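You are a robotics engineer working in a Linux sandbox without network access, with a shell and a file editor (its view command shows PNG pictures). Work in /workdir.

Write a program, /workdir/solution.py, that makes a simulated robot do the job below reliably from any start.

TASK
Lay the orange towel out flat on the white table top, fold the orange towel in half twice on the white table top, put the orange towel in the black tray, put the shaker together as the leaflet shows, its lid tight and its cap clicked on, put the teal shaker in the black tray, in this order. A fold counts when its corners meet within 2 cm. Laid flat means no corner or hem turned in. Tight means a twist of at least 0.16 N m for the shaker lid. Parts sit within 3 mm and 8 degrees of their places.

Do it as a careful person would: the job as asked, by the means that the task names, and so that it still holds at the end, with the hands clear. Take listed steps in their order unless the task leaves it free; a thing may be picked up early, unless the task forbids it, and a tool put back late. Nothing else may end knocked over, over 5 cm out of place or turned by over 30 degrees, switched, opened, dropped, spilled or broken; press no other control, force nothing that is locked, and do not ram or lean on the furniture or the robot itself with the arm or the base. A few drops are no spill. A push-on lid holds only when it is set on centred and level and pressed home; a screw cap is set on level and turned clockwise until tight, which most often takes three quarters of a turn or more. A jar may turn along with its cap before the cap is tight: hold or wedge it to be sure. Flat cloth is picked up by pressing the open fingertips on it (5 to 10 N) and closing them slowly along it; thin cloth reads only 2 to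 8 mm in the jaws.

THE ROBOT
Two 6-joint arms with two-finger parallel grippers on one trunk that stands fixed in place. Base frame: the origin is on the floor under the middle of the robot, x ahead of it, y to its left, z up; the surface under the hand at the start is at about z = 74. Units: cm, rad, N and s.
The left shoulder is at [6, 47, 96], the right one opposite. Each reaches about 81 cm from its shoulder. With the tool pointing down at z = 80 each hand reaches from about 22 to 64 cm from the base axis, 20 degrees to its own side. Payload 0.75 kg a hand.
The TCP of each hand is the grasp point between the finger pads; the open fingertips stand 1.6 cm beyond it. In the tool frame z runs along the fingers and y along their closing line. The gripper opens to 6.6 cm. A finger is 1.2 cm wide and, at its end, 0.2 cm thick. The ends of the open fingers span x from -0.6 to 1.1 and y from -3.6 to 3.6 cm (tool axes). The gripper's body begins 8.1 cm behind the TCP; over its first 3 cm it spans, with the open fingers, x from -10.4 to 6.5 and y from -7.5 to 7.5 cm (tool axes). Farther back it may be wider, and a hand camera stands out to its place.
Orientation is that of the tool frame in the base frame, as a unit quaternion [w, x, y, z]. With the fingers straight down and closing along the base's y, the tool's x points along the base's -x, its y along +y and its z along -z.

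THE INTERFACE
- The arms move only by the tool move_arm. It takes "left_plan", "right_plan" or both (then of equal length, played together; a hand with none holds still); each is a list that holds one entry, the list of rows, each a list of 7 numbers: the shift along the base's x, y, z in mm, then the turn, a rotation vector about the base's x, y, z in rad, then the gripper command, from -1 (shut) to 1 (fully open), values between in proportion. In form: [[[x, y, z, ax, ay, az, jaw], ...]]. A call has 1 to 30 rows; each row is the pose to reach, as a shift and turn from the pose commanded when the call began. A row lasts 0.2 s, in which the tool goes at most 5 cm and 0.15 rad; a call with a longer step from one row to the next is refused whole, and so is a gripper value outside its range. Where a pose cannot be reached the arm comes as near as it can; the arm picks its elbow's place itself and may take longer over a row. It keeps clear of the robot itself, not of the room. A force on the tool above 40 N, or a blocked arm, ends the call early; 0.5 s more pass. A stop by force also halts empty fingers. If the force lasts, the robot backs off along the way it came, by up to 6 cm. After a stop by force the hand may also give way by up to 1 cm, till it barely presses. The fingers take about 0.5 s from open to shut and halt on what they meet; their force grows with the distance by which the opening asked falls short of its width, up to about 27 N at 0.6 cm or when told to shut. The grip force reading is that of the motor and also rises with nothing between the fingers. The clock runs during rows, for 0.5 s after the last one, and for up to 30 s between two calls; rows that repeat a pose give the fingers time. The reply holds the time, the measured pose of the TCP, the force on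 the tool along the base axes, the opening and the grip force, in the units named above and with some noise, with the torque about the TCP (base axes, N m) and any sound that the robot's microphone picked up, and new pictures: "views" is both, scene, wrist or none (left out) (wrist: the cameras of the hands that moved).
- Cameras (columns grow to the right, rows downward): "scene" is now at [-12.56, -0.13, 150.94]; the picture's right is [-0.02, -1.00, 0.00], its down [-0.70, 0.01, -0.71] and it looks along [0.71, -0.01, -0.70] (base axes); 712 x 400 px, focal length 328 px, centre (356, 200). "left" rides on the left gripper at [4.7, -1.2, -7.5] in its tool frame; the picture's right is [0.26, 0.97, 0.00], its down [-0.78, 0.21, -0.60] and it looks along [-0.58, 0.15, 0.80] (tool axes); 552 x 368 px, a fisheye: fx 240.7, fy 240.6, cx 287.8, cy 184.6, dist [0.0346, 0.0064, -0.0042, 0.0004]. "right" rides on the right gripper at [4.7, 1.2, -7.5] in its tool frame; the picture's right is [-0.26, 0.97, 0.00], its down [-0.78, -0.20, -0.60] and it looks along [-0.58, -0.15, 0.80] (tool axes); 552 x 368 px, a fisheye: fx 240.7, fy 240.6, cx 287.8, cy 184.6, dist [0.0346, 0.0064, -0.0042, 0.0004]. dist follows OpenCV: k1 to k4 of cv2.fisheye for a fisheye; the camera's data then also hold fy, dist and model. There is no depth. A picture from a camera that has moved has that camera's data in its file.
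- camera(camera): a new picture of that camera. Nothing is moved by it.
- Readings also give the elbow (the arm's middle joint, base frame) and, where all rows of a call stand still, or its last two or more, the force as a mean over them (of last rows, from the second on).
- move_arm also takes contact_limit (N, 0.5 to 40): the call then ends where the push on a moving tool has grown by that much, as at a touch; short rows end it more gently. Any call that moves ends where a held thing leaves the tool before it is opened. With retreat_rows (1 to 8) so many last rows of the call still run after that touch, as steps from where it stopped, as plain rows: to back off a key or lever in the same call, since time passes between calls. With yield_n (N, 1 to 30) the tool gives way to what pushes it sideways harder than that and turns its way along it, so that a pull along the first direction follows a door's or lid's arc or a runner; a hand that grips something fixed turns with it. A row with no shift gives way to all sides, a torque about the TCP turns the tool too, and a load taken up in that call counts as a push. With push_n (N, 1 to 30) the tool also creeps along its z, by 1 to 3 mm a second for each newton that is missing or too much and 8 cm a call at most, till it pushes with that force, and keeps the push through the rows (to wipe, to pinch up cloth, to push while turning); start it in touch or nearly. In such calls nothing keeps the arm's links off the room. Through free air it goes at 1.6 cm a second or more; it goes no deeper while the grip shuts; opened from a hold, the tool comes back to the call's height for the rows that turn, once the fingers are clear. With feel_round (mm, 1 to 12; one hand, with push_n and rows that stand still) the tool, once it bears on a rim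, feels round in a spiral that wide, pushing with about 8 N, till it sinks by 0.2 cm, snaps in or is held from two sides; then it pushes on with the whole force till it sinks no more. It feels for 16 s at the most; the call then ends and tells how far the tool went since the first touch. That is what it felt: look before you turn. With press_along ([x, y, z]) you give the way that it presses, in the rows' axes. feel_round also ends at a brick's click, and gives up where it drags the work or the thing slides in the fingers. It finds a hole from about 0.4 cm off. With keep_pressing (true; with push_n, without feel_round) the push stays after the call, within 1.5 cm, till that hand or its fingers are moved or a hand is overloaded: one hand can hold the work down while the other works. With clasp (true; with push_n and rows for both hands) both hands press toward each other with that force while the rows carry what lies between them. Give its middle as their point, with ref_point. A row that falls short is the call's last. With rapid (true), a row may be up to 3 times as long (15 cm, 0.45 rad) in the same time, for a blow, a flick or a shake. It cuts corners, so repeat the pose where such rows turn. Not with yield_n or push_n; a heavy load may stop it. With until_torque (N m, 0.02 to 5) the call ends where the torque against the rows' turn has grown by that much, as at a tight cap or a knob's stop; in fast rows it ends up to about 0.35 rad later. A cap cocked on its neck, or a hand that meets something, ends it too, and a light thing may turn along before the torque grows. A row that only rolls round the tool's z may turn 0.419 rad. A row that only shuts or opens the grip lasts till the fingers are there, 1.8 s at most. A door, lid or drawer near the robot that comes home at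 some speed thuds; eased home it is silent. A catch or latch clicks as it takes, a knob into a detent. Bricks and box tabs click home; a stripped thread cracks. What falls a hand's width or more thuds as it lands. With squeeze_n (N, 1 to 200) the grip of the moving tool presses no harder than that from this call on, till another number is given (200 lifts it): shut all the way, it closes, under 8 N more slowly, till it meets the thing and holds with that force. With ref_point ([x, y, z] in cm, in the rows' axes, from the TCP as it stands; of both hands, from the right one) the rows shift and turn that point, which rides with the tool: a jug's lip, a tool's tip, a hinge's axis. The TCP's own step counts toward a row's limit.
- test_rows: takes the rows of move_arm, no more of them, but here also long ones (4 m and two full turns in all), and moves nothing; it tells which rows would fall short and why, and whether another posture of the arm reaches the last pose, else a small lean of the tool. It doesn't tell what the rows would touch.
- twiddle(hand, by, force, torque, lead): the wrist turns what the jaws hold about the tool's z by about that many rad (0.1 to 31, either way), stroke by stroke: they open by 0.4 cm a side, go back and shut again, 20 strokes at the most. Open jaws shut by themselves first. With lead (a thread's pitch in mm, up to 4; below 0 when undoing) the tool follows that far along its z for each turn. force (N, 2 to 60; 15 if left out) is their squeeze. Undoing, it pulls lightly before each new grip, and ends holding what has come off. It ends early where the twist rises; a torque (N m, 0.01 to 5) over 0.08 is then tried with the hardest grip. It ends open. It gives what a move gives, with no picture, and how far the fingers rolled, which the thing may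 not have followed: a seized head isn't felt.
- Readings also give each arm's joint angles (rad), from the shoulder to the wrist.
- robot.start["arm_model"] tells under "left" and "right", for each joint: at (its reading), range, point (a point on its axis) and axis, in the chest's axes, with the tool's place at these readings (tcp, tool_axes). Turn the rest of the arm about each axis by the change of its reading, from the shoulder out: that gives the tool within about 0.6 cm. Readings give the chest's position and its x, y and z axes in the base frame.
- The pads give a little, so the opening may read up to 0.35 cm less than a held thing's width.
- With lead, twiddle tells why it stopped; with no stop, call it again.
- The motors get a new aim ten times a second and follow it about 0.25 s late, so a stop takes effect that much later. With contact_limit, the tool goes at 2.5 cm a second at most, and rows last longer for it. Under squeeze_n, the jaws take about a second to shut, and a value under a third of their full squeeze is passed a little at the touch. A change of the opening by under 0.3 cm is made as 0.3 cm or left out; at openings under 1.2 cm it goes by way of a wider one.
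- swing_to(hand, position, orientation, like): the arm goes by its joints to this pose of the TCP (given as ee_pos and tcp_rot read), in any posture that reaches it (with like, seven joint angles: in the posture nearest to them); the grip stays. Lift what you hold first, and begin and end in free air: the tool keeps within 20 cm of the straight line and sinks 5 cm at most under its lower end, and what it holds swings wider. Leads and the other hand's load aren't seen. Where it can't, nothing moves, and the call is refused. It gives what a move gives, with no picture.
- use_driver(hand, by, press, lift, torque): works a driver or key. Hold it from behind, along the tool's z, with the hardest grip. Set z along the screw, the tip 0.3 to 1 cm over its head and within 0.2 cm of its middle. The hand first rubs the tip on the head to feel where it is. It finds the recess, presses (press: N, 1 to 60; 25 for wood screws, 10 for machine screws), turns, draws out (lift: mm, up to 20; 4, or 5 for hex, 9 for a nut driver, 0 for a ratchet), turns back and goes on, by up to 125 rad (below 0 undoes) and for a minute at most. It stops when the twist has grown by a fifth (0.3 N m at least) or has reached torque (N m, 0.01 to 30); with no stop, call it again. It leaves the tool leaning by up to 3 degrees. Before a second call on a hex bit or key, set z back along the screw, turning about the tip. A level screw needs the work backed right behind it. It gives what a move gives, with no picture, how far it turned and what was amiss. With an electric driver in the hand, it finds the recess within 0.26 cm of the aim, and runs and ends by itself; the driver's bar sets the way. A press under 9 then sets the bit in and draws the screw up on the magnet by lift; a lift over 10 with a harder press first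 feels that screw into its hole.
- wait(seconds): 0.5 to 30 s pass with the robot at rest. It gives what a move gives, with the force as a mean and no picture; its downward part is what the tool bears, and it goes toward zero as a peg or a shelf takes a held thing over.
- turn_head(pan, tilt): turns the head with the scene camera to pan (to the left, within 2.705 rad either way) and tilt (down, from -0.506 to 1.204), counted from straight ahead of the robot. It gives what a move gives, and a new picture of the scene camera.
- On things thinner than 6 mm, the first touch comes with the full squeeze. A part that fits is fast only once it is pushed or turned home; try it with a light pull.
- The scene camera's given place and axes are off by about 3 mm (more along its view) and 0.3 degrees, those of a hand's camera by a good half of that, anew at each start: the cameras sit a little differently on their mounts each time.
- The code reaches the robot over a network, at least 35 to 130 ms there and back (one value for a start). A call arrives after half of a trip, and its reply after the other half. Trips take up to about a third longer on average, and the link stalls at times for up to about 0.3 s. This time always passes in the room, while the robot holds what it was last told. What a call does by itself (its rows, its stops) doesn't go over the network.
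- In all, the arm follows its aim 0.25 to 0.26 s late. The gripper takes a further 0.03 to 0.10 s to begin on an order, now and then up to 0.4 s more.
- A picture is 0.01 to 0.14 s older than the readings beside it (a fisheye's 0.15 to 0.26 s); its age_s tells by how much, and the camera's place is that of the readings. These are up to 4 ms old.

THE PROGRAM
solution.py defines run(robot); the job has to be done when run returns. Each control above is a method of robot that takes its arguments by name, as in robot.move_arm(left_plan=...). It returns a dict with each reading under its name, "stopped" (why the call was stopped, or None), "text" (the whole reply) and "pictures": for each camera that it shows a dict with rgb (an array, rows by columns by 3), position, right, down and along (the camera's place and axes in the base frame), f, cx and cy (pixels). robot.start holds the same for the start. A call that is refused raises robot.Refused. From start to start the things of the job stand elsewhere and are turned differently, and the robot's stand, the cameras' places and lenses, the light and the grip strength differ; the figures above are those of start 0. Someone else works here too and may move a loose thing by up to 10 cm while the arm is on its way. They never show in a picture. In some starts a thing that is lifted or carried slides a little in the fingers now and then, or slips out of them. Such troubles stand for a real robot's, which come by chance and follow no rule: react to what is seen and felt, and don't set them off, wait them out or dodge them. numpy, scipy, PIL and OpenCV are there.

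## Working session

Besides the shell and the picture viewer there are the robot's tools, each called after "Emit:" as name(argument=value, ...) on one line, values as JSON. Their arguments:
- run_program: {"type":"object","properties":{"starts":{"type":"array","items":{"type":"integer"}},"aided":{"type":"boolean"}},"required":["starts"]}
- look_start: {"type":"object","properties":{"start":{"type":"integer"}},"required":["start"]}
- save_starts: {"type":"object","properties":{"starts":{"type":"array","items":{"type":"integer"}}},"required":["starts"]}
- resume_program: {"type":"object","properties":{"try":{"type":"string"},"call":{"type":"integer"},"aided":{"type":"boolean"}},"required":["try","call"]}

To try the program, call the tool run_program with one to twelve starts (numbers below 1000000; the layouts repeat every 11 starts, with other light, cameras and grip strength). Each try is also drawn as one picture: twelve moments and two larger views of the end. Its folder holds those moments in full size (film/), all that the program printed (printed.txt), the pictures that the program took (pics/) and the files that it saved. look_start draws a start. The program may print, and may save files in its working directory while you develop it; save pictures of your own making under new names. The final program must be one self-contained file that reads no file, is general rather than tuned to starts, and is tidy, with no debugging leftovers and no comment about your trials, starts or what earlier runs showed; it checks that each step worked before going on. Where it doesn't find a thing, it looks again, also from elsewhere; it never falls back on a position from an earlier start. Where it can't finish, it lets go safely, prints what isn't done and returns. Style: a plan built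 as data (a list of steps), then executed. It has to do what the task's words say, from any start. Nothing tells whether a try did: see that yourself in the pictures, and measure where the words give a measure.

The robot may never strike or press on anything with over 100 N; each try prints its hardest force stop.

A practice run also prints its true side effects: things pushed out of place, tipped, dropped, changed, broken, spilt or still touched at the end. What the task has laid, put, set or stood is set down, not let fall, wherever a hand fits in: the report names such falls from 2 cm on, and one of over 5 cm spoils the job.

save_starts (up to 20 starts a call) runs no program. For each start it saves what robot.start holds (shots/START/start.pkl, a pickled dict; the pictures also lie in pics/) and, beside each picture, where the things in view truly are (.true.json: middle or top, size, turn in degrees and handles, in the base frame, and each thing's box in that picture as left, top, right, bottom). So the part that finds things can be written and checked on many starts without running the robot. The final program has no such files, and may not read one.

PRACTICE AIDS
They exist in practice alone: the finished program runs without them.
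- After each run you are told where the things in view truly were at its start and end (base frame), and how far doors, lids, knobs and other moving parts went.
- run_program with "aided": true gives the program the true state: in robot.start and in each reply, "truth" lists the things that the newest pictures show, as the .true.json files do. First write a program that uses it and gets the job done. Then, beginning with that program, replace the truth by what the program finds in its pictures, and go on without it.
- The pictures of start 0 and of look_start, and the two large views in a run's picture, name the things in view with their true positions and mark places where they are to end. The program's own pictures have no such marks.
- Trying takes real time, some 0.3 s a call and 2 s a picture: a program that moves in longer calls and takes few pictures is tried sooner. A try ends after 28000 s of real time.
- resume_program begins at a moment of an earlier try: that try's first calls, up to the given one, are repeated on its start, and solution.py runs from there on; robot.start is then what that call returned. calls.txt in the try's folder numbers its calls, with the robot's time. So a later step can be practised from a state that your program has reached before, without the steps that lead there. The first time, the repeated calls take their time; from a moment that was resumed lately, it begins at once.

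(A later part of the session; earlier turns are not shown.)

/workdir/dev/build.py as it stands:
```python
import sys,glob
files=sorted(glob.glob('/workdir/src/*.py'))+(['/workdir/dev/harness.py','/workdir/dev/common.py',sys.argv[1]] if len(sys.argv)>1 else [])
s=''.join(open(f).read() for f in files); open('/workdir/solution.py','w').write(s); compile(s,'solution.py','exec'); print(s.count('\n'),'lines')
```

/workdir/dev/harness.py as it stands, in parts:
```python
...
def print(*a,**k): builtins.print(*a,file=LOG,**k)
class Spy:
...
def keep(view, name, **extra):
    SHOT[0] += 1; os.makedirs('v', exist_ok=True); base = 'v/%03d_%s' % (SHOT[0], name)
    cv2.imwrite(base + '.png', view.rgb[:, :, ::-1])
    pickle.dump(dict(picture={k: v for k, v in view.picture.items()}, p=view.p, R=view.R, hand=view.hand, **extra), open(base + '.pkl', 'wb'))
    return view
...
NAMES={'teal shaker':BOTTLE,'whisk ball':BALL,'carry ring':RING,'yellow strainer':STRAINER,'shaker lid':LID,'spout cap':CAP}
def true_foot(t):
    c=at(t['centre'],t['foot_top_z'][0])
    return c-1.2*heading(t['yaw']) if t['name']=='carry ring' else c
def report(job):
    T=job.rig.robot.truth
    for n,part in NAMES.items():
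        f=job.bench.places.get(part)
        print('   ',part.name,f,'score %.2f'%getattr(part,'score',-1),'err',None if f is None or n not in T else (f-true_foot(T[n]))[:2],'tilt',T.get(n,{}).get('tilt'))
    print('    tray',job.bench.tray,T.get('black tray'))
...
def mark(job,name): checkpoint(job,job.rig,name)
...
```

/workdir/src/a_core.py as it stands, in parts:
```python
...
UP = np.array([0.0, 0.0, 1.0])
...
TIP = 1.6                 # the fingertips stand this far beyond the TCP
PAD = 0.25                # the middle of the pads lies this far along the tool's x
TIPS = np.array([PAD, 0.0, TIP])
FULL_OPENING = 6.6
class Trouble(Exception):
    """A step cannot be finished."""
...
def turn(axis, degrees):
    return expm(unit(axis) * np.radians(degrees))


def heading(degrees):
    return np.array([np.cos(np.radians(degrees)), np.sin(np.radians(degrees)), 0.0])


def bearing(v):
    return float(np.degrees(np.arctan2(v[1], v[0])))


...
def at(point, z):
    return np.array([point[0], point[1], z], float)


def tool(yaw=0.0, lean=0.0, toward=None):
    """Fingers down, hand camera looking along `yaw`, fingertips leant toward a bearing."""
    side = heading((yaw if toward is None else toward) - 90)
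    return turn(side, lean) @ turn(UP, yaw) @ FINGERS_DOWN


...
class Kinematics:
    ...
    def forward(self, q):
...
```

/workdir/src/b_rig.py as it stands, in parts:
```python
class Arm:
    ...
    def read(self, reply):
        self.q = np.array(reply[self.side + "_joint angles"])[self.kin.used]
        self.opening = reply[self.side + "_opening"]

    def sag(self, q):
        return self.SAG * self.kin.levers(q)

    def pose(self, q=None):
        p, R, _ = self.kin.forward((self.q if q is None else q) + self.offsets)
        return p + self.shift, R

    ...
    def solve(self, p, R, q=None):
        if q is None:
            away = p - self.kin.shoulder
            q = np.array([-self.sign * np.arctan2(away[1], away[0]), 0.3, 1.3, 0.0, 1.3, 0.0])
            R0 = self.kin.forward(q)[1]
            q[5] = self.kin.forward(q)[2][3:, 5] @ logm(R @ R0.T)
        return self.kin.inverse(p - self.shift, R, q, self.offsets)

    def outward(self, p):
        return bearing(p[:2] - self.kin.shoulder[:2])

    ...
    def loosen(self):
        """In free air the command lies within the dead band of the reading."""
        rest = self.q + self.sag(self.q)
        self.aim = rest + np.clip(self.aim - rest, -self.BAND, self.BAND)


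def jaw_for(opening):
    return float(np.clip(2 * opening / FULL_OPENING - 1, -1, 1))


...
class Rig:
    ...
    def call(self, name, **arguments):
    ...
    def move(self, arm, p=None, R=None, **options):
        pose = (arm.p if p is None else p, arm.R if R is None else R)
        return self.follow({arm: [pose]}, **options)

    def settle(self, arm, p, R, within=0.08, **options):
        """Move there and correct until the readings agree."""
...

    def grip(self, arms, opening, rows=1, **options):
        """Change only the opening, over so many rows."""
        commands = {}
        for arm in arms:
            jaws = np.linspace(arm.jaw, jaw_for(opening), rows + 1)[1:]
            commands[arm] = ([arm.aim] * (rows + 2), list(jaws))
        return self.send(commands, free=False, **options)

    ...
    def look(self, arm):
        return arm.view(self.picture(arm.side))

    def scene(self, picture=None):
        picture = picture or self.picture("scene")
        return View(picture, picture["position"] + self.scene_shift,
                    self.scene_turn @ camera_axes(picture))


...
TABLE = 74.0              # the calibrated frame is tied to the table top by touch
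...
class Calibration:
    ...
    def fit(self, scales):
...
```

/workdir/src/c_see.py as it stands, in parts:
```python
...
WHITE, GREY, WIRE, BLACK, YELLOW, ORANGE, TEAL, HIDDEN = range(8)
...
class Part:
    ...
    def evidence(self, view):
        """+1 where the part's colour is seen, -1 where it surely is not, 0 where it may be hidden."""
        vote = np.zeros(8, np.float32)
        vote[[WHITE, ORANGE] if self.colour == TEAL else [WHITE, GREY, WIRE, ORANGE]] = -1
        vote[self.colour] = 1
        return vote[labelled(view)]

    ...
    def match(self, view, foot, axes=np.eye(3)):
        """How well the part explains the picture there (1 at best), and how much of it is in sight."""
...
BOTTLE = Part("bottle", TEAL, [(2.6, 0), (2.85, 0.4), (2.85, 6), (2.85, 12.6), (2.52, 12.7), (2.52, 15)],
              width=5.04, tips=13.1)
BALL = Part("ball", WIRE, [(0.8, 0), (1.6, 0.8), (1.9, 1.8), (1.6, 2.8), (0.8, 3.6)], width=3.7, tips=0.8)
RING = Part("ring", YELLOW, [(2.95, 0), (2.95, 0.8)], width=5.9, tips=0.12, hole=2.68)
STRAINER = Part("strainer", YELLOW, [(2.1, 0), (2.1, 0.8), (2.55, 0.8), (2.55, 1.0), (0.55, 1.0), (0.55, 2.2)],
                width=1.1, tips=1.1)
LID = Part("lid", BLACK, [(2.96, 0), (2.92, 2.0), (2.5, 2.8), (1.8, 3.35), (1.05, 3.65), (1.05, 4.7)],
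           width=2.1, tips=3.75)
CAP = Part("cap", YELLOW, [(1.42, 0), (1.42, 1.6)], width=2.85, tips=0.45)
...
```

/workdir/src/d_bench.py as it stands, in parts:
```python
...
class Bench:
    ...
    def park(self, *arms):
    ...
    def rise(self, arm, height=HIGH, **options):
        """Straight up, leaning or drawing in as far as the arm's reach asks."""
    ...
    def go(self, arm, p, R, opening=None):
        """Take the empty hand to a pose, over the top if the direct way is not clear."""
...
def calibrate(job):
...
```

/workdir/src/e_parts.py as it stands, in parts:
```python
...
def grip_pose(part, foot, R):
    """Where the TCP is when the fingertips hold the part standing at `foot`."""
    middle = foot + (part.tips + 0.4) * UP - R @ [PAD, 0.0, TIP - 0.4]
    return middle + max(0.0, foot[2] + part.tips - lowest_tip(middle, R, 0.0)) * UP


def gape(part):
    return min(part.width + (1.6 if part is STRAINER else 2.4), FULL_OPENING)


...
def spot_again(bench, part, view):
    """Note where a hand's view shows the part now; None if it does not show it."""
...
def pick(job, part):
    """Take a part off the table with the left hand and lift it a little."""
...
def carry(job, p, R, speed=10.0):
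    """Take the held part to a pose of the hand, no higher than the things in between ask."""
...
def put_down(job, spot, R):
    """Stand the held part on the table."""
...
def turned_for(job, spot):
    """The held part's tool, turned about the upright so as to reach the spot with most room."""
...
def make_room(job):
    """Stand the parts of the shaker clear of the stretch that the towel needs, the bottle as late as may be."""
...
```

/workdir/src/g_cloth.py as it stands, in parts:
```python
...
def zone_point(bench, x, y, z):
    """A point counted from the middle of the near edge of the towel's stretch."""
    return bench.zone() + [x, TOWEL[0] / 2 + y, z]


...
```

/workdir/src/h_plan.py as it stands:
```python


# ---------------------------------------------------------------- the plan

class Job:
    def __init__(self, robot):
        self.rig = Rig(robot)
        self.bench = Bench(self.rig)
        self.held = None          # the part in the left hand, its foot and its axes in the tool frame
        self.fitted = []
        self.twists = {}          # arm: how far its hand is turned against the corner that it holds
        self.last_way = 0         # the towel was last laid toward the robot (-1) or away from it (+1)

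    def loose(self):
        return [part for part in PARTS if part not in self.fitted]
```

```bash
cd /workdir && git mv src/h_plan.py src/i_plan.py && python3 - <<'E'
import re
p='src/b_rig.py'; s=open(p).read()
s=s.replace('''    def grip(self, arms, opening, rows=1, **options):''','''    def swing(self, arm, p, R):
        """Go there by the joints, which may take the wrist through its straight position."""
        q = arm.solve(p, R)
        if q is None:
            raise Trouble(f"the {arm.side} hand cannot reach {np.round(p)}")
        aim, like = q + arm.sag(q), np.zeros(7)
        like[arm.kin.used] = aim
        p, R, _ = arm.kin.forward(aim)
        self.call("swing_to", hand=arm.side, position=p.tolist(), like=like.tolist(),
                  orientation=np.roll(Rotation.from_matrix(R).as_quat(), 1).tolist())
        arm.aim = aim
        arm.loosen()

    def grip(self, arms, opening, rows=1, **options):''')
open(p,'w').write(s)
p='src/e_parts.py'; s=open(p).read()
s=s.replace('''    middle = foot + (part.tips + 0.4) * UP - R @ [PAD, 0.0, TIP - 0.4]''','''    across = 0.0 if part is LID else PAD          # the lid is to turn about the tool's own axis
    middle = foot + (part.tips + 0.4) * UP - R @ [across, 0.0, TIP - 0.4]''')
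open(p,'w').write(s)
p='src/c_see.py'; s=open(p).read()
s=s.replace('''        vote[[WHITE, ORANGE] if self.colour == TEAL else [WHITE, GREY, WIRE, ORANGE]] = -1
''','''        vote[[WHITE, ORANGE] if self.colour == TEAL else [WHITE, GREY, WIRE, ORANGE]] = -1
''')
open(p,'w').write(s)
E
cat > dev/x8.py <<'E'
def T(job,tag,*names):
    keep(_scene(job.rig),tag+'_scene'); t=job.rig.robot.truth
    print('>>',tag,'c%d'%job.rig.robot.n,' | '.join('%s %s z%s y%d t%d'%(n.split()[-1],true_foot(t[n])[:2],t[n]['foot_top_z'],t[n]['yaw'],t[n]['tilt']) for n in NAMES if n in t and (NAMES[n].name in names or NAMES[n] is BOTTLE)),'L',job.rig.left.tips,job.rig.left.opening,'R',job.rig.right.p,job.rig.right.opening,'F',job.rig.reply['left_ft_force'],job.rig.reply['left_moment'])
def tilting(axis,about): return np.r_[-np.cross(.1*axis,about),.1*axis]
def side_pose(arm,foot,height,lean):
    R=tool(arm.outward(foot),lean); return foot+height*UP-PAD*R[:,0],R
def stand_bottle(job):
    s=zone_point(job.bench,7,8,0); pick(job,BOTTLE); put_down(job,s,turned_for(job,s)); T(job,'stood'); print('place',job.bench.places[BOTTLE])
    job.bench.rise(job.rig.left); job.rig.move(job.rig.left,s+[-2,16,25],tool(-40))
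def hold_bottle(job,height=7,lean=80):
    rig,bench,arm=job.rig,job.bench,job.rig.right
    foot=bench.places[BOTTLE]; p,R=side_pose(arm,foot,height,lean); back=-heading(arm.outward(foot))
    rig.swing(arm,p+10*back+14*UP,R); print('swung',arm.q,arm.p)
    rig.settle(arm,p+8*back,R,within=.15)
    print('scene',spot_again(bench,BOTTLE,rig.scene()))
    v=rig.look(arm); foot=BOTTLE.fit(v,foot)[0]; print('right fit',foot,BOTTLE.match(v,foot))
    p,R=side_pose(arm,foot,height,lean)
    rig.settle(arm,p+4*back,R); v=rig.look(arm); foot=BOTTLE.fit(v,foot)[0]; print('right fit',foot,BOTTLE.match(v,foot))
    p,R=side_pose(arm,foot,height,lean)
    rig.settle(arm,p,R,speed=4); rig.look(arm)
    rig.grip([arm],0,rows=5,squeeze_n=200); T(job,'held'); rig.look(arm)
def find_mouth(job,R):
    rig,bench,arm=job.rig,job.bench,job.rig.left
    foot=bench.places[BOTTLE]; v=rig.look(arm)
    f2=BOTTLE.fit(v,foot,reach=.8,fine=.01)[0]
    f,ax=BOTTLE.fit(v,f2,free=np.array([*np.eye(6)[:2],tilting(.5*heading(0),15*UP),tilting(.5*heading(90),15*UP)]),reach=.5,fine=.01)
    m=f+15*ax[:,2]; print('   mouth 2dof',f2[:2],'4dof',m[:2],'axis',np.degrees(ax[:2,2]),BOTTLE.match(v,f,ax))
    bench.places[BOTTLE]=at(m,TABLE)
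def in_hand(job):
    arm=job.rig.left; part,foot,axes=job.held; v=job.rig.look(arm); p,R=arm.pose()
    f2,_=part.fit(v,p+R@foot,R@axes,free=np.array([np.r_[R[:,0],0,0,0],np.r_[R[:,1],0,0,0]]),reach=.6,fine=.01)
    f,ax=part.fit(v,f2,R@axes,free=np.array([np.r_[R[:,0],0,0,0],np.r_[R[:,1],0,0,0],np.r_[R[:,2],0,0,0],tilting(2*R[:,1],part.tips*UP)]),reach=.6,fine=.01)
    print('   in hand',part.name,foot,'2dof',R.T@(f2-p),'4dof',R.T@(f-p),'tilt',np.degrees(R.T@ax[:,2]-axes[:,2])[:2],part.match(v,f,ax))
    job.held=(part,R.T@(f2-p),axes)
def bring(job,part,over):
    rig,bench,arm=job.rig,job.bench,job.rig.left
    pick(job,part); T(job,'picked',part.name)
    if part is LID and arm.R[2,2]>-.999:
        s=zone_point(bench,18,18,0); put_down(job,s,turned_for(job,s)); pick(job,part)
    b=bench.places[BOTTLE]; out=arm.outward(b)
    R=turn(UP,out-bearing(-arm.R[:,0]))@arm.R; beside=b+12.5*heading(out+90)
    carry(job,beside+1.5*UP-R@job.held[1],R)
    rig.move(arm,beside+(over+1)*UP-R@job.held[1],R,speed=8); in_hand(job)
    rig.move(arm,b+(over+1)*UP-R@job.held[1],R,speed=8)
    rig.settle(arm,b+over*UP-R@job.held[1],R,within=.04); rig.look(arm); rig.look(rig.right); T(job,'over',part.name)
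    print('   miss',arm.p+arm.R@job.held[1]-b-over*UP)
    return b-R@job.held[1],R
def lower(job,p,R,z):
    arm=job.rig.left; job.rig.move(arm,p+z*UP,R,speed=1.5,free=False); print('   lowered to',z,'miss',arm.p-p-z*UP); T(job,'low',job.held[0].name); job.rig.look(arm)
def leave(job,p,R,z):
    rig,arm=job.rig,job.rig.left; part=job.held[0]
    rig.grip([arm],gape(part),rows=4); job.held=None; job.fitted.append(part)
    rig.move(arm,at(arm.p,p[2]+z),R,speed=4); rig.move(arm,arm.p,R,opening=FULL_OPENING); T(job,'left',part.name); rig.look(rig.right)
def main(robot):
    job=Job(Spy(robot)); calibrate(job); make_room(job); job.bench.park(); mark(job,'room'); report(job)
    rig,bench,arm=job.rig,job.bench,job.rig.left
    stand_bottle(job); hold_bottle(job); mark(job,'held')
    b=bench.places[BOTTLE]; R=tool(arm.outward(b)); bench.go(arm,b+17.5*UP-R@TIPS,R); find_mouth(job,R)
    p,R=bring(job,BALL,15.5); lower(job,p,R,14.4); leave(job,p,R,16.5); find_mouth(job,R); mark(job,'ball')
    p,R=bring(job,RING,15.5); lower(job,p,R,14.5); lower(job,p,R,12.6); leave(job,p,R,17.3); find_mouth(job,R); mark(job,'ring')
    p,R=bring(job,STRAINER,15.5); lower(job,p,R,14.0); leave(job,p,R,17.3); find_mouth(job,R); mark(job,'strainer')
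    p,R=bring(job,LID,16.8); lower(job,p,R,14.5); lower(job,p,R,13.5); lower(job,p,R,12.9); mark(job,'lidon')
    for k in range(2):
        r=rig.call('twiddle',hand='left',by=9.0,force=20,torque=.25,lead=3.0); print(r['text']); T(job,'twiddled','lid','ring'); rig.look(arm)
    arm.aim=arm.q+arm.sag(arm.q); arm.jaw=jaw_for(arm.opening)
    leave(job,p,arm.R,16); mark(job,'lid'); rig.look(arm); bench.places[BOTTLE]=at(bench.places[BOTTLE],TABLE)
    p,R=bring(job,CAP,18.6); lower(job,p,R,17.2); lower(job,p,R,16.4); lower(job,p,R,15.4); leave(job,p,R,20); mark(job,'cap')
    rig.move(arm,p+20*UP,R,opening=0)
    for z in (18,17,16,15.3): rig.move(arm,at(p,TABLE+z+TIP),R,speed=2,free=False); T(job,'push','cap','lid')
    bench.park(arm); T(job,'end','cap','lid','ring','strainer','ball'); rig.look(rig.right)
E
python3 dev/build.py dev/x8.py
```

```text
1869 linesbash: git: command not found
```

Emit:
run_program(starts=[0,1,2], aided=true)

```text
start 0: the program ran to its end; ended at 257 s after 139 calls; force stops 0; side effects: none; picture: runs/036_start0/film.png
truly, at the start (base frame, cm): orange towel middle [62.5, 12.7, 76.5], its own corners [[65.9, 21.6, 74.3], [59.9, 7.1, 74.3], [56.5, -2.1, 74.3], [67.2, 23.5, 74.3]], 24% lying open; white table top top [59.5, -9.0, 74.0], turned -90.0 degrees; black tray top [52.1, -42.5, 74.4], turned -99.0 degrees; teal shaker middle [49.6, 15.8, 81.5], turned -106.0 degrees; whisk ball middle [41.0, 9.6, 75.8], turned -88.0 degrees; yellow strainer middle [34.0, 34.8, 75.1], turned -79.0 degrees; carry ring middle [44.3, 30.1, 74.4], turned 16.0 degrees; shaker lid middle [54.9, 27.5, 76.3], turned 87.0 degrees; spout cap middle [35.7, 11.7, 74.8], turned 89.0 degrees; blue tap lever middle [42.7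, 44.7, 74.8], turned -90.0 degrees; white tap lever middle [51.7, 44.7, 74.8], turned -90.0 degrees; orange seal cup middle [41.5, 51.8, 74.6], turned -90.0 degrees; coil spring middle [46.5, 51.7, 74.7], turned -90.0 degrees; screw bonnet middle [52.5, 50.8, 74.8], turned 90.0 degrees
truly, at the end (base frame, cm): orange towel middle [62.5, 12.7, 76.5], its own corners [[65.9, 21.6, 74.3], [59.9, 7.1, 74.3], [56.5, -2.1, 74.3], [67.2, 23.5, 74.3]], 24% lying open; white table top top [59.5, -9.0, 74.0], turned -90.0 degrees; black tray top [52.1, -42.5, 74.4], turned -99.0 degrees; teal shaker middle [35.9, 4.9, 81.5], turned -95.0 degrees; whisk ball middle [33.5, 24.2, 75.8], turned -64.0 degrees; yellow strainer middle [34.0, 34.8, 75.1], turned -79.0 degrees; carry ring middle [44.3, 30.1, 74.4], turned 16.0 degrees; shaker lid middle [54.9, 27.5, 76.3], turned 87.0 degrees; spout cap middle [27.3, 27.1, 74.8], turned 100.0 degrees; blue tap lever middle [42.7, 44.7, 74.8], turned -90.0 degrees; folded blue t-shirt middle [44.5, -72.7, 79.2], turned -90.0 degrees; folded blue t-shirt middle [44.5, -73.2, 77.1], turned -89.0 degrees; white tap lever middle [51.7, 44.7, 74.8], turned -90.0 degrees; folded blue t-shirt middle [44.5, -72.7, 75.0], turned -91.0 degrees; orange seal cup middle [41.5, 51.8, 74.6], turned -90.0 degrees; coil spring middle [46.5, 51.7, 74.7], turned -90.0 degrees
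AttributeError: 'Rig' object has no attribute 'swing'

start 1: the program ran to its end; ended at 260 s after 143 calls; force stops 0; side effects: none; picture: runs/036_start1/film.png
truly, at the start (base frame, cm): orange towel middle [62.4, 12.2, 76.4], its own corners [[65.6, 22.9, 74.3], [59.7, 7.6, 74.3], [52.9, -2.4, 74.3], [67.5, 23.6, 78.5]], 29% lying open; white table top top [59.5, -9.0, 74.0], turned -90.0 degrees; black tray top [50.9, -41.2, 74.4], turned -83.0 degrees; teal shaker middle [37.6, 13.9, 81.5], turned -70.0 degrees; whisk ball middle [44.9, 15.8, 75.8], turned -97.0 degrees; yellow strainer middle [29.0, 27.5, 75.1], turned -95.0 degrees; carry ring middle [44.7, 30.0, 74.4], turned 34.0 degrees; shaker lid middle [55.2, 30.7, 76.3], turned 71.0 degrees; spout cap middle [53.3, 20.9, 74.8], turned 96.0 degrees; blue tap lever middle [42.7, 44.7, 74.8], turned -90.0 degrees; black tray middle [50.9, -41.2, 75.4], turned -83.0 degrees
truly, at the end (base frame, cm): orange towel middle [62.4, 12.2, 76.4], its own corners [[65.6, 22.9, 74.3], [59.7, 7.6, 74.3], [52.9, -2.4, 74.3], [67.5, 23.6, 78.5]], 29% lying open; white table top top [59.5, -9.0, 74.0], turned -90.0 degrees; black tray top [50.9, -41.2, 74.4], turned -83.0 degrees; teal shaker middle [36.5, 5.6, 81.5], turned -81.0 degrees; whisk ball middle [50.6, 35.7, 75.8], turned -148.0 degrees; yellow strainer middle [29.0, 27.5, 75.1], turned -95.0 degrees; carry ring middle [44.7, 30.0, 74.4], turned 34.0 degrees; shaker lid middle [55.2, 30.7, 76.3], turned 71.0 degrees; spout cap middle [27.5, 35.3, 74.8], turned 97.0 degrees; blue tap lever middle [42.7, 44.7, 74.8], turned -90.0 degrees; folded blue t-shirt middle [44.5, -72.7, 79.2], turned -90.0 degrees; folded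 blue t-shirt middle [44.5, -73.2, 77.1], turned -89.0 degrees; white tap lever middle [51.7, 44.7, 74.8], turned -90.0 degrees; folded blue t-shirt middle [44.5, -72.7, 75.0], turned -91.0 degrees; orange seal cup middle [41.5, 51.8, 74.6], turned -90.0 degrees; coil spring middle [46.5, 51.7, 74.7], turned -90.0 degrees
AttributeError: 'Rig' object has no attribute 'swing'

start 2: the program ran to its end; ended at 276 s after 150 calls; force stops 0; side effects: none; picture: runs/036_start2/film.png
truly, at the start (base frame, cm): orange towel middle [62.3, 12.7, 76.6], its own corners [[65.9, 21.6, 74.3], [59.9, 7.1, 74.3], [56.5, -2.1, 74.3], [67.8, 22.6, 75.3]], 23% lying open; white table top top [59.5, -9.0, 74.0], turned -90.0 degrees; black tray top [56.2, -45.7, 74.4], turned -88.0 degrees; teal shaker middle [47.0, 10.4, 81.5], turned -54.0 degrees; whisk ball middle [38.8, 8.2, 75.8], turned -98.0 degrees; yellow strainer middle [35.0, 29.1, 75.1], turned -82.0 degrees; carry ring middle [47.4, 30.8, 74.4], turned 14.0 degrees; shaker lid middle [60.6, 28.3, 76.3], turned 106.0 degrees; spout cap middle [44.4, 18.6, 74.8], turned 104.0 degrees; blue tap lever middle [42.7, 44.7, 74.8], turned -90.0 degrees
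truly, at the end (base frame, cm): orange towel middle [62.3, 12.7, 76.6], its own corners [[65.9, 21.6, 74.3], [59.9, 7.1, 74.3], [56.5, -2.1, 74.3], [67.8, 22.6, 75.3]], 23% lying open; white table top top [59.5, -9.0, 74.0], turned -90.0 degrees; black tray top [56.2, -45.7, 74.4], turned -88.0 degrees; teal shaker middle [36.0, 4.8, 81.5], turned -52.0 degrees; whisk ball middle [27.7, 33.5, 75.8], turned -93.0 degrees; yellow strainer middle [35.0, 29.1, 75.1], turned -82.0 degrees; carry ring middle [47.4, 30.8, 74.4], turned 14.0 degrees; shaker lid middle [60.6, 28.3, 76.3], turned 106.0 degrees; spout cap middle [27.2, 26.3, 74.8], turned -173.0 degrees; folded blue t-shirt middle [44.5, -72.7, 79.2], turned -90.0 degrees; blue tap lever middle [42.7, 44.7, 74.8], turned -90.0 degrees; folded blue t-shirt middle [44.5, -73.2, 77.1], turned -89.0 degrees; folded blue t-shirt middle [44.5, -72.7, 75.0], turned -91.0 degrees; white tap lever middle [51.7, 44.7, 74.8], turned -90.0 degrees; orange seal cup middle [41.5, 51.8, 74.6], turned -90.0 degrees; coil spring middle [46.5, 51.7, 74.7], turned -90.0 degrees
AttributeError: 'Rig' object has no attribute 'swing'
```

```bash
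cd /workdir && mkdir -p bak && cp -r src bak/src_036 && mv src/h_plan.py src/i_plan.py && python3 - <<'E'
p='src/b_rig.py'; s=open(p).read()
s=s.replace('''    def grip(self, arms, opening, rows=1, **options):''','''    def swing(self, arm, p, R):
        """Go there by the joints, which may take the wrist through its straight position."""
        q = arm.solve(p, R)
        if q is None:
            raise Trouble(f"the {arm.side} hand cannot reach {np.round(p)}")
        aim, like = q + arm.sag(q), np.zeros(7)
        like[arm.kin.used] = aim
        p, R, _ = arm.kin.forward(aim)
        self.call("swing_to", hand=arm.side, position=p.tolist(), like=like.tolist(),
                  orientation=np.roll(Rotation.from_matrix(R).as_quat(), 1).tolist())
        arm.aim = aim
        arm.loosen()

    def grip(self, arms, opening, rows=1, **options):''')
open(p,'w').write(s)
p='src/e_parts.py'; s=open(p).read()
s=s.replace('''    middle = foot + (part.tips + 0.4) * UP - R @ [PAD, 0.0, TIP - 0.4]''','''    across = 0.0 if part is LID else PAD          # the lid is to turn about the tool's own axis
    middle = foot + (part.tips + 0.4) * UP - R @ [across, 0.0, TIP - 0.4]''')
open(p,'w').write(s)
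E
python3 dev/build.py dev/x8.py; grep -c "def swing" solution.py
```

```text
1883 lines
1
```

Emit:
run_program(starts=[0,1], aided=true)

```text
start 0: the program ran to its end; ended at 623 s after 378 calls; force stops 0; side effects: sk cup is still touched; picture: runs/037_start0/film.png
truly, at the start (base frame, cm): orange towel middle [62.5, 12.7, 76.5], its own corners [[65.9, 21.6, 74.3], [59.9, 7.1, 74.3], [56.5, -2.1, 74.3], [67.2, 23.5, 74.3]], 24% lying open; white table top top [59.5, -9.0, 74.0], turned -90.0 degrees; black tray top [52.1, -42.5, 74.4], turned -99.0 degrees; teal shaker middle [49.6, 15.8, 81.5], turned -106.0 degrees; whisk ball middle [41.0, 9.6, 75.8], turned -88.0 degrees; yellow strainer middle [34.0, 34.8, 75.1], turned -79.0 degrees; carry ring middle [44.3, 30.1, 74.4], turned 16.0 degrees; shaker lid middle [54.9, 27.5, 76.3], turned 87.0 degrees; spout cap middle [35.7, 11.7, 74.8], turned 89.0 degrees; blue tap lever middle [42.7, 44.7, 74.8], turned -90.0 degrees; white tap lever middle [51.7, 44.7, 74.8], turned -90.0 degrees; orange seal cup middle [41.5, 51.8, 74.6], turned -90.0 degrees; coil spring middle [46.5, 51.7, 74.7], turned -90.0 degrees; screw bonnet middle [52.5, 50.8, 74.8], turned 90.0 degrees
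truly, at the end (base frame, cm): orange towel middle [62.5, 12.7, 76.5], its own corners [[65.9, 21.6, 74.3], [59.9, 7.2, 74.3], [56.5, -2.1, 74.3], [67.2, 23.5, 74.3]], 23% lying open; white table top top [59.5, -9.0, 74.0], turned -90.0 degrees; teal shaker middle [35.7, 5.0, 81.7], turned -110.0 degrees; carry ring middle [55.0, 6.3, 75.2], turned 76.0 degrees; shaker lid middle [35.8, 4.8, 90.7], turned -107.0 degrees; spout cap middle [35.8, 4.8, 92.7], turned 113.0 degrees; orange seal cup middle [41.5, 57.3, 74.6], turned -90.0 degrees; orange seal cup middle [41.5, 51.8, 74.6], turned -90.0 degrees; blue tap lever middle [42.7, 44.7, 74.8], turned -90.0 degrees; shaker leaflet middle [77.0, 3.1, 87.3], turned -108.0 degrees; screw bonnet middle [52.5, 57.8, 74.8], turned 90.0 degrees; screw bonnet middle [52.5, 50.8, 74.8], turned 90.0 degrees; white tap lever middle [51.7, 44.7, 74.8], turned -90.0 degrees

start 1: the program ran to its end; ended at 583 s after 380 calls; force stops 0; side effects: sk cup is still touched; picture: runs/037_start1/film.png
truly, at the start (base frame, cm): orange towel middle [62.4, 12.2, 76.4], its own corners [[65.6, 22.9, 74.3], [59.7, 7.6, 74.3], [52.9, -2.4, 74.3], [67.5, 23.6, 78.5]], 29% lying open; white table top top [59.5, -9.0, 74.0], turned -90.0 degrees; black tray top [50.9, -41.2, 74.4], turned -83.0 degrees; teal shaker middle [37.6, 13.9, 81.5], turned -70.0 degrees; whisk ball middle [44.9, 15.8, 75.8], turned -97.0 degrees; yellow strainer middle [29.0, 27.5, 75.1], turned -95.0 degrees; carry ring middle [44.7, 30.0, 74.4], turned 34.0 degrees; shaker lid middle [55.2, 30.7, 76.3], turned 71.0 degrees; spout cap middle [53.3, 20.9, 74.8], turned 96.0 degrees; blue tap lever middle [42.7, 44.7, 74.8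], turned -90.0 degrees; black tray middle [50.9, -41.2, 75.4], turned -83.0 degrees
truly, at the end (base frame, cm): orange towel middle [62.4, 12.2, 76.4], its own corners [[65.6, 22.9, 74.3], [59.7, 7.6, 74.3], [52.9, -2.4, 74.3], [67.5, 23.6, 78.5]], 29% lying open; white table top top [59.5, -9.0, 74.0], turned -90.0 degrees; teal shaker middle [37.2, 5.2, 81.5], turned -80.0 degrees; carry ring middle [38.4, 4.8, 87.2], turned -12.0 degrees; shaker lid middle [37.2, 5.0, 90.5], turned -137.0 degrees; spout cap middle [37.2, 5.0, 92.5], turned 53.0 degrees; orange seal cup middle [41.5, 57.3, 74.6], turned -90.0 degrees; orange seal cup middle [41.5, 51.8, 74.6], turned -90.0 degrees; blue tap lever middle [42.7, 44.7, 74.8], turned -90.0 degrees; screw bonnet middle [52.5, 57.8, 74.8], turned 90.0 degrees; screw bonnet middle [52.5, 50.8, 74.8], turned 90.0 degrees; shaker leaflet middle [78.6, 8.1, 87.3], turned -78.0 degrees; white tap lever middle [51.7, 44.7, 74.8], turned -90.0 degrees
```

```bash
cd /workdir; sed -n '/checkpoint room/,$p' runs/037_start0/log.txt | cut -c1-330
```

```text
== checkpoint room call 123 t 225.0 real 193
    bottle [59.81 34.5  74.  ] score 0.88 err [ 0.51 -0.2 ] tilt 0
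    ball [28.12 27.88 74.  ] score 0.83 err [ 0.43 -0.02] tilt 0
    ring [43.69 29.62 74.  ] score 0.65 err [ 0.54 -0.14] tilt 0
    strainer [34.38 34.75 74.  ] score 0.85 err [ 0.38 -0.05] tilt 0
    lid [55.47 27.28 74.  ] score 0.93 err [ 0.57 -0.22] tilt 0
    cap [34.41 24.84 74.  ] score 0.97 err [ 0.31 -0.06] tilt 0
    tray (array([ 52.1 , -42.87,  74.  ]), -9.462320747673175, 36.907568260126155, 24.207744295824078) {'name': 'black tray', 'top': [52.1, -42.5, 74.4], 'size': [22.4, 34.4], 'yaw': -99.0}
>> stood c146 shaker [35.8  5.2] z[74.0, 89.0] y-110 t0 L [35.95  5.07 92.48] 6.55 R [ 25.09 -55.21 104.09] 6.61 F [1.0, -2.4, -3.7] [0.0, 0.01, -0.04]
place [36.09  5.08 74.  ]
swung [ 1.06  0.26  2.27 -0.03 -0.79  0.02] [31.41 -3.49 95.92]
scene [36.19  5.08 74.  ]
right fit [36.    5.08 74.  ] (np.float64(0.9874354259697049), np.float64(0.93091647806288))
right fit [35.88  4.99 74.  ] (np.float64(0.9891804745307812), np.float64(0.8812704305440667))
>> held c162 shaker [35.8  5.1] z[74.0, 89.1] y-110 t0 L [34.07 21.59 97.99] 6.55 R [36.02  5.06 81.37] 5.56 F [3.4, -4.3, 0.3] [0.02, 0.1, 0.06]
== checkpoint held call 163 t 277.2 real 248
   mouth 2dof [36.24  4.97] 4dof [36.21  5.03] axis [-0.45  1.43] (np.float64(0.9489020924825626), np.float64(0.568165182383799))
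>> picked c181 shaker [35.8  5.4] z[74.4, 89.5] y-110 t0 | ball [27.7 28. ] z[75.5, 79.1] y-83 t0 L [28.07 28.03 76.28] 3.56 R [35.89  5.32 81.68] 5.56 F [-2.5, 0.8, -4.9] [-0.04, -0.08, -0.01]
   in hand ball [ 0.14 -0.08  2.38] 2dof [ 0.27 -0.06  2.38] 4dof [ 0.29 -0.08  2.57] tilt [-3.65  0.  ] (np.float64(0.7516867935880356), np.float64(0.856282012654414))
>> over c192 shaker [35.7  5.4] z[74.6, 89.6] y-110 t1 | ball [36.1  5.1] z[89.5, 93.1] y-97 t0 L [36.32  5.03 90.35] 3.56 R [35.92  5.37 81.92] 5.56 F [0.9, -0.7, -3.6] [-0.09, -0.03, -0.05]
   miss [ 0.06 -0.02  0.07]
   lowered to 14.4 miss [-0.04 -0.08  0.03]
>> low c194 shaker [35.8  5.4] z[74.6, 89.7] y-110 t1 | ball [36.1  5. ] z[88.5, 92.1] y-97 t0 L [36.23  4.97 89.21] 3.56 R [35.95  5.35 81.92] 5.56 F [2.2, -2.5, 3.5] [0.09, 0.07, 0.04]
>> left c199 shaker [36.1  5.6] z[75.7, 90.8] y-110 t0 | ball [36.7  5.9] z[76.2, 79.8] y-71 t0 L [36.44  5.31 90.4 ] 4.05 R [36.19  5.54 82.93] 5.56 F [11.2, -14.1, -5.7] [0.23, -0.11, 0.1]
   mouth 2dof [37.01  4.49] 4dof [37.38  4.56] axis [ 0.72 -1.34] (np.float64(0.7645716292134831), np.float64(0.42543377992532394))
== checkpoint ball call 201 t 329.6 real 324
>> picked c217 shaker [35.8  5.6] z[75.3, 90.5] y-110 t2 | ring [43.35 29.77] z[75.5, 76.3] y16 t0 L [43.73 29.73 75.48] 5.9 R [35.94  5.56 82.6 ] 5.54 F [-2.0, -0.1, -4.8] [-0.04, -0.1, -0.03]
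   in hand ring [ 0.51 -0.11  1.73] 2dof [0.23 0.04 1.73] 4dof [0.23 0.04 1.66] tilt [1.5 0. ] (np.float64(0.7747901004225429), np.float64(0.8419324316803027))
>> over c228 shaker [35.6  5.5] z[74.6, 89.8] y-109 t2 | ring [36.92  4.51] z[88.2, 91.2] y-10 t12 L [37.13  4.44 89.59] 5.9 R [35.79  5.48 82.01] 5.54 F [3.5, -6.5, 1.5] [-0.19, 0.06, 0.07]
   miss [-0.21 -0.11 -0.04]
   lowered to 14.5 miss [-0.09 -0.26  0.27]
>> low c230 shaker [35.7  5.3] z[74.2, 89.3] y-109 t1 | ring [36.91  4.27] z[86.8, 91.0] y-8 t20 L [37.25  4.27 88.9 ] 5.89 R [35.75  5.3  81.44] 5.54 F [2.1, -3.9, 10.6] [0.05, 0.17, -0.02]
   lowered to 12.6 miss [-0.11 -0.64  0.91]
>> low c233 shaker [35.8  5.1] z[74.0, 89.0] y-110 t0 | ring [36.72  3.89] z[83.0, 91.8] y10 t54 L [37.23  3.87 87.64] 5.89 R [35.96  5.07 81.23] 5.54 F [0.8, -3.2, 15.1] [0.0, 0.19, 0.08]
>> left c238 shaker [35.7  5.2] z[74.2, 89.2] y-110 t0 | ring [54.71  5.14] z[73.8, 76.7] y76 t18 L [37.39  4.54 90.57] 6.61 R [35.96  5.1  81.39] 5.54 F [10.5, -13.7, 0.1] [0.07, 0.1, 0.09]
   mouth 2dof [36.58  4.87] 4dof [36.08  4.96] axis [ 1.43 -0.9 ] (np.float64(0.9304786786520834), np.float64(0.5314565791127309))
== checkpoint ring call 240 t 371.6 real 398
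>> picked c259 shaker [35.7  5.4] z[74.5, 89.6] y-109 t1 | strainer [39.  31.8] z[75.6, 77.8] y-92 t0 L [39.48 31.66 76.72] 1.06 R [35.92  5.34 81.8 ] 5.54 F [-0.6, -0.5, -5.2] [-0.01, -0.08, -0.07]
   in hand strainer [ 0.4  -0.    2.73] 2dof [0.34 0.04 2.73] 4dof [0.37 0.04 2.73] tilt [-1.29  0.  ] (np.float64(0.7385212694125591), np.float64(0.4732928924200129))
>> over c270 shaker [35.8  5.4] z[74.5, 89.7] y-109 t1 | strainer [35.8  5. ] z[89.6, 92.0] y-122 t1 L [36.16  4.88 90.7 ] 1.06 R [35.96  5.34 81.88] 5.54 F [-8.3, 11.0, -1.7] [-0.08, -0.04, 0.04]
   miss [0.05 0.01 0.07]
   lowered to 14.0 miss [ 0.05 -0.4   1.01]
>> low c272 shaker [35.8  5.1] z[74.1, 89.2] y-110 t1 | strainer [35.9  4.6] z[88.9, 91.5] y-121 t4 L [36.18  4.44 90.14] 1.06 R [35.99  5.13 81.49] 5.54 F [2.0, -1.6, 10.3] [0.05, 0.05, 0.04]
>> left c277 shaker [35.7  5.1] z[74.2, 89.5] y-110 t3 | strainer [35.6  4.6] z[88.1, 92.1] y-121 t16 L [35.91  4.46 92.85] 6.61 R [35.99  5.16 81.67] 5.54 F [-8.6, 12.4, -2.7] [-0.16, 0.04, 0.06]
   mouth 2dof [35.86  4.89] 4dof [35.79  4.95] axis [0.   1.07] (np.float64(0.9811354979140214), np.float64(0.19137249413987334))
== checkpoint strainer call 279 t 416.4 real 461
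>> picked c295 shaker [35.7  5.3] z[74.4, 89.8] y-109 t3 | lid [54.8 27.6] z[75.1, 79.9] y87 t1 L [54.94 27.49 78.84] 2.05 R [35.93  5.3  81.86] 5.54 F [0.2, 1.2, -5.7] [-0.08, -0.11, -0.03]
   in hand lid [ 0.01 -0.01  5.28] 2dof [-0.1   0.06  5.28] 4dof [-0.1   0.06  5.36] tilt [ 0. -0.] (np.float64(0.9282597629263326), np.float64(0.6680541871921182))
>> over c305 shaker [35.7  5.3] z[74.5, 89.9] y-109 t3 | lid [35.5  5. ] z[90.8, 95.6] y51 t0 L [35.58  5.18 94.5 ] 2.05 R [35.86  5.41 81.96] 5.54 F [2.5, -2.3, 3.2] [0.02, 0.09, 0.03]
   miss [ 0.02 -0.02  0.02]
   lowered to 14.5 miss [ 0.03 -0.13  0.25]
>> low c307 shaker [35.7  5.2] z[74.2, 89.5] y-110 t2 | lid [35.5  4.9] z[88.8, 93.6] y51 t1 L [35.61  5.06 92.44] 2.05 R [35.89  5.22 81.65] 5.54 F [2.6, -3.8, 8.7] [0.24, -0.06, 0.09]
   lowered to 13.5 miss [ 0.08 -0.19  0.83]
>> low c310 shaker [35.7  5. ] z[74.0, 89.1] y-110 t1 | lid [35.6  4.8] z[88.3, 93.2] y50 t1 L [35.66  4.98 92.01] 2.05 R [35.94  5.05 81.3 ] 5.54 F [5.0, -5.8, 13.5] [0.27, 0.07, 0.1]
   lowered to 12.9 miss [ 0.13 -0.27  1.46]
>> low c313 shaker [35.7  5. ] z[74.0, 89.1] y-110 t1 | lid [35.7  4.8] z[88.3, 93.2] y50 t1 L [35.73  4.89 92.04] 2.05 R [35.97  5.03 81.3 ] 5.54 F [3.6, -2.7, 16.7] [0.19, 0.08, -0.03]
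== checkpoint lidon call 314 t 454.4 real 516
   [315] twiddle STOPPED: the arm has no room for the strokes
   [315] twiddle: fingers rolled: 2.67 | strokes: 5
time: 484.2
left_ee_pos: [35.84, 5.43, 93.57]
left_tcp_rot: [-0.011, 0.969, -0.246, -0.022]
left_ft_force: [4.5, -6.9, 2.0]
left_moment: [0.11, 0.07, 0.15]
left_opening: 2.09
left_grip_force: 16.5
left_joint angles: [0.944, 0.621, 0.0, 1.063, 0.01, 1.503, -2.698]
left_elbow: [19.12, 28.89, 116.89]
right_ee_pos: [34.52, 6.08, 81.48]
right_tcp_rot: [0.548, -0.394, 0.656, 0.338]
right_ft_force: [0.2, -0.6, -2.8]
right_moment: [-0.06, 0.09, 0.0]
right_opening: 5.53
right_grip_force: 24.4
right_joint angles: [1.07, 0.848, 0.0, 1.803, -0.031, -0.909, 0.026]
right_elbow: [18.69, -23.8, 111.4]
chest position: [0.01, 0.01, 96.01]
chest axes: [[1.0, 0.0, 0.0], [0.0, 1.0, 0.0], [0.0, 0.0, 1.0]]
head pan, tilt: [-0.002, 0.799]
fingers rolled: 2.67
strokes: 5
stopped: the arm has no room for the strokes
>> twiddled c316 shaker [35.7  5.2] z[74.3, 89.4] y-110 t1 | ring [54.71  5.14] z[73.8, 76.7] y76 t18 | lid [35.6  5.1] z[88.4, 93.2] y-104 t1 L [36.02  4.91 92.06] 2.09 R [35.88  5.21 81.63] 5.53 F [4.5, -6.9, 2.0] [0.11, 0.07, 0.15]
   [318] twiddle: fingers rolled: 0.052 | strokes: 3
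time: 553.9
left_ee_pos: [35.82, 5.34, 93.96]
left_tcp_rot: [-0.013, 0.939, -0.342, -0.02]
left_ft_force: [-2.1, 2.0, 0.1]
left_mean force: [-1.83, 2.96, -0.02]
left_moment: [0.01, 0.06, 0.12]
left_opening: 6.61
left_grip_force: 0.1
left_joint angles: [0.949, 0.621, 0.0, 1.049, 0.002, 1.517, -2.892]
left_elbow: [19.02, 28.9, 116.88]
right_ee_pos: [34.32, 6.28, 81.72]
right_tcp_rot: [0.549, -0.396, 0.652, 0.341]
right_ft_force: [-0.2, 1.0, -1.8]
right_mean force: [-0.03, 0.13, -1.63]
right_moment: [-0.15, 0.06, 0.04]
right_opening: 5.51
right_grip_force: 24.7
right_joint angles: [1.073, 0.846, 0.0, 1.801, -0.033, -0.909, 0.024]
right_elbow: [18.59, -23.8, 111.4]
chest position: [0.01, 0.01, 96.01]
chest axes: [[1.0, 0.0, 0.0], [0.0, 1.0, 0.0], [0.0, 0.0, 1.0]]
head pan, tilt: [-0.002, 0.799]
fingers rolled: 0.052
strokes: 3
>> twiddled c319 shaker [35.5  5.3] z[74.5, 89.6] y-110 t1 | ring [54.71  5.14] z[73.8, 76.7] y76 t18 | lid [35.4  5.2] z[88.6, 93.5] y-105 t1 L [35.94  4.78 92.48] 6.61 R [35.74  5.4  81.82] 5.51 F [-2.1, 2.0, 0.1] [0.01, 0.06, 0.12]
>> left c324 shaker [35.5  5.3] z[74.5, 89.7] y-110 t1 | lid [35.4  5.2] z[88.7, 93.5] y-105 t1 L [35.89  4.82 93.2 ] 6.61 R [35.74  5.4  81.82] 5.51 F [10.3, -12.7, 0.7] [0.1, 0.11, -0.09]
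== checkpoint lid call 325 t 558.1 real 689
>> picked c340 shaker [35.6  5.3] z[74.6, 89.8] y-110 t1 | cap [34.1 24.8] z[75.7, 77.3] y130 t0 L [34.67 24.58 76.25] 2.84 R [35.78  5.47 81.98] 5.51 F [2.0, -1.1, -4.7] [0.08, 0.07, -0.1]
   in hand cap [0.42 0.14 2.2 ] 2dof [0.45 0.05 2.2 ] 4dof [0.36 0.05 2.31] tilt [6.86 0.  ] (np.float64(0.9829011516992864), np.float64(0.8499095840867993))
>> over c351 shaker [35.6  5.3] z[74.6, 89.8] y-110 t2 | cap [35.5  5. ] z[92.6, 94.3] y113 t1 L [35.79  4.74 93.15] 2.84 R [35.86  5.42 81.94] 5.51 F [4.0, -6.9, -0.3] [0.12, 0.03, 0.08]
   miss [-0.09 -0.03 -0.05]
   lowered to 17.2 miss [ 0.16 -0.14  0.56]
>> low c353 shaker [35.8  5. ] z[74.0, 89.1] y-110 t1 | cap [35.7  4.9] z[91.8, 93.5] y114 t1 L [36.04  4.61 92.36] 2.84 R [35.97  5.1  81.37] 5.51 F [3.1, -4.2, 10.6] [0.12, 0.16, -0.07]
   [355] move_arm: heard: snap
   lowered to 16.4 miss [ 0.28 -0.25  1.24]
>> low c356 shaker [35.9  4.9] z[74.0, 89.0] y-110 t1 | cap [35.8  4.8] z[91.7, 93.3] y113 t1 L [36.19  4.48 92.23] 2.84 R [36.07  4.97 81.3 ] 5.51 F [1.6, -1.9, 14.8] [0.16, -0.02, 0.11]
   lowered to 15.4 miss [ 0.31 -0.27  2.12]
>> low c359 shaker [35.9  4.8] z[74.0, 89.1] y-110 t1 | cap [35.9  4.7] z[91.7, 93.3] y113 t1 L [36.24  4.45 92.11] 2.84 R [36.15  4.93 81.3 ] 5.51 F [-3.3, 3.4, 19.7] [0.27, 0.02, -0.12]
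>> left c364 shaker [35.8  5. ] z[74.1, 89.4] y-110 t2 | cap [36.1  5.3] z[91.8, 93.6] y112 t2 L [36.27  4.39 94.69] 6.55 R [36.08  5.07 81.51] 5.51 F [-9.8, 11.5, -3.6] [-0.07, -0.1, 0.1]
== checkpoint cap call 365 t 604.3 real 782
>> push c368 shaker [35.8  4.9] z[74.0, 89.1] y-110 t1 | lid [36.  5.] z[88.1, 93.0] y-108 t1 | cap [36.  5.] z[91.7, 93.3] y112 t1 L [35.83  4.31 93.27] 0.0 R [36.07  4.97 81.3 ] 5.51 F [4.1, -5.9, 15.6] [0.14, 0.21, -0.12]
>> push c370 shaker [35.9  4.8] z[74.0, 89.1] y-110 t1 | lid [36.   4.8] z[88.1, 92.9] y-108 t1 | cap [36.   4.8] z[91.7, 93.3] y112 t1 L [35.76  4.12 93.36] 0.0 R [36.13  4.95 81.34] 5.51 F [-1.3, -0.8, 20.5] [0.22, 0.26, 0.0]
>> push c372 shaker [35.9  4.8] z[74.0, 89.1] y-111 t1 | lid [36.   4.7] z[88.1, 92.9] y-108 t1 | cap [36.1  4.6] z[91.6, 93.3] y112 t1 L [35.86  3.98 93.27] 0.0 R [36.16  4.93 81.34] 5.51 F [-0.2, -1.9, 31.7] [0.42, 0.27, 0.0]
>> push c374 shaker [36.   4.7] z[74.0, 89.1] y-111 t1 | lid [36.1  4.6] z[88.1, 93.0] y-108 t1 | cap [36.1  4.6] z[91.7, 93.3] y112 t1 L [35.95  3.85 93.35] 0.0 R [36.27  4.88 81.38] 5.51 F [-4.6, 5.5, 31.9] [0.3, 0.35, 0.0]
>> end c377 shaker [35.7  5. ] z[74.2, 89.3] y-110 t1 | ball [36.4  5.7] z[74.7, 78.6] y-71 t3 | ring [54.71  5.14] z[73.8, 76.7] y76 t18 | strainer [35.4  5.2] z[88.8, 91.1] y-117 t1 | lid [35.8  4.8] z[88.3, 93.1] y-107 t1 | cap [35.8  4.8] z[91.9, 93.5] y113 t1 L [ 24.77  54.98 102.51] 0.0 R [35.97  5.13 81.51] 5.51 F [-3.7, 
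```

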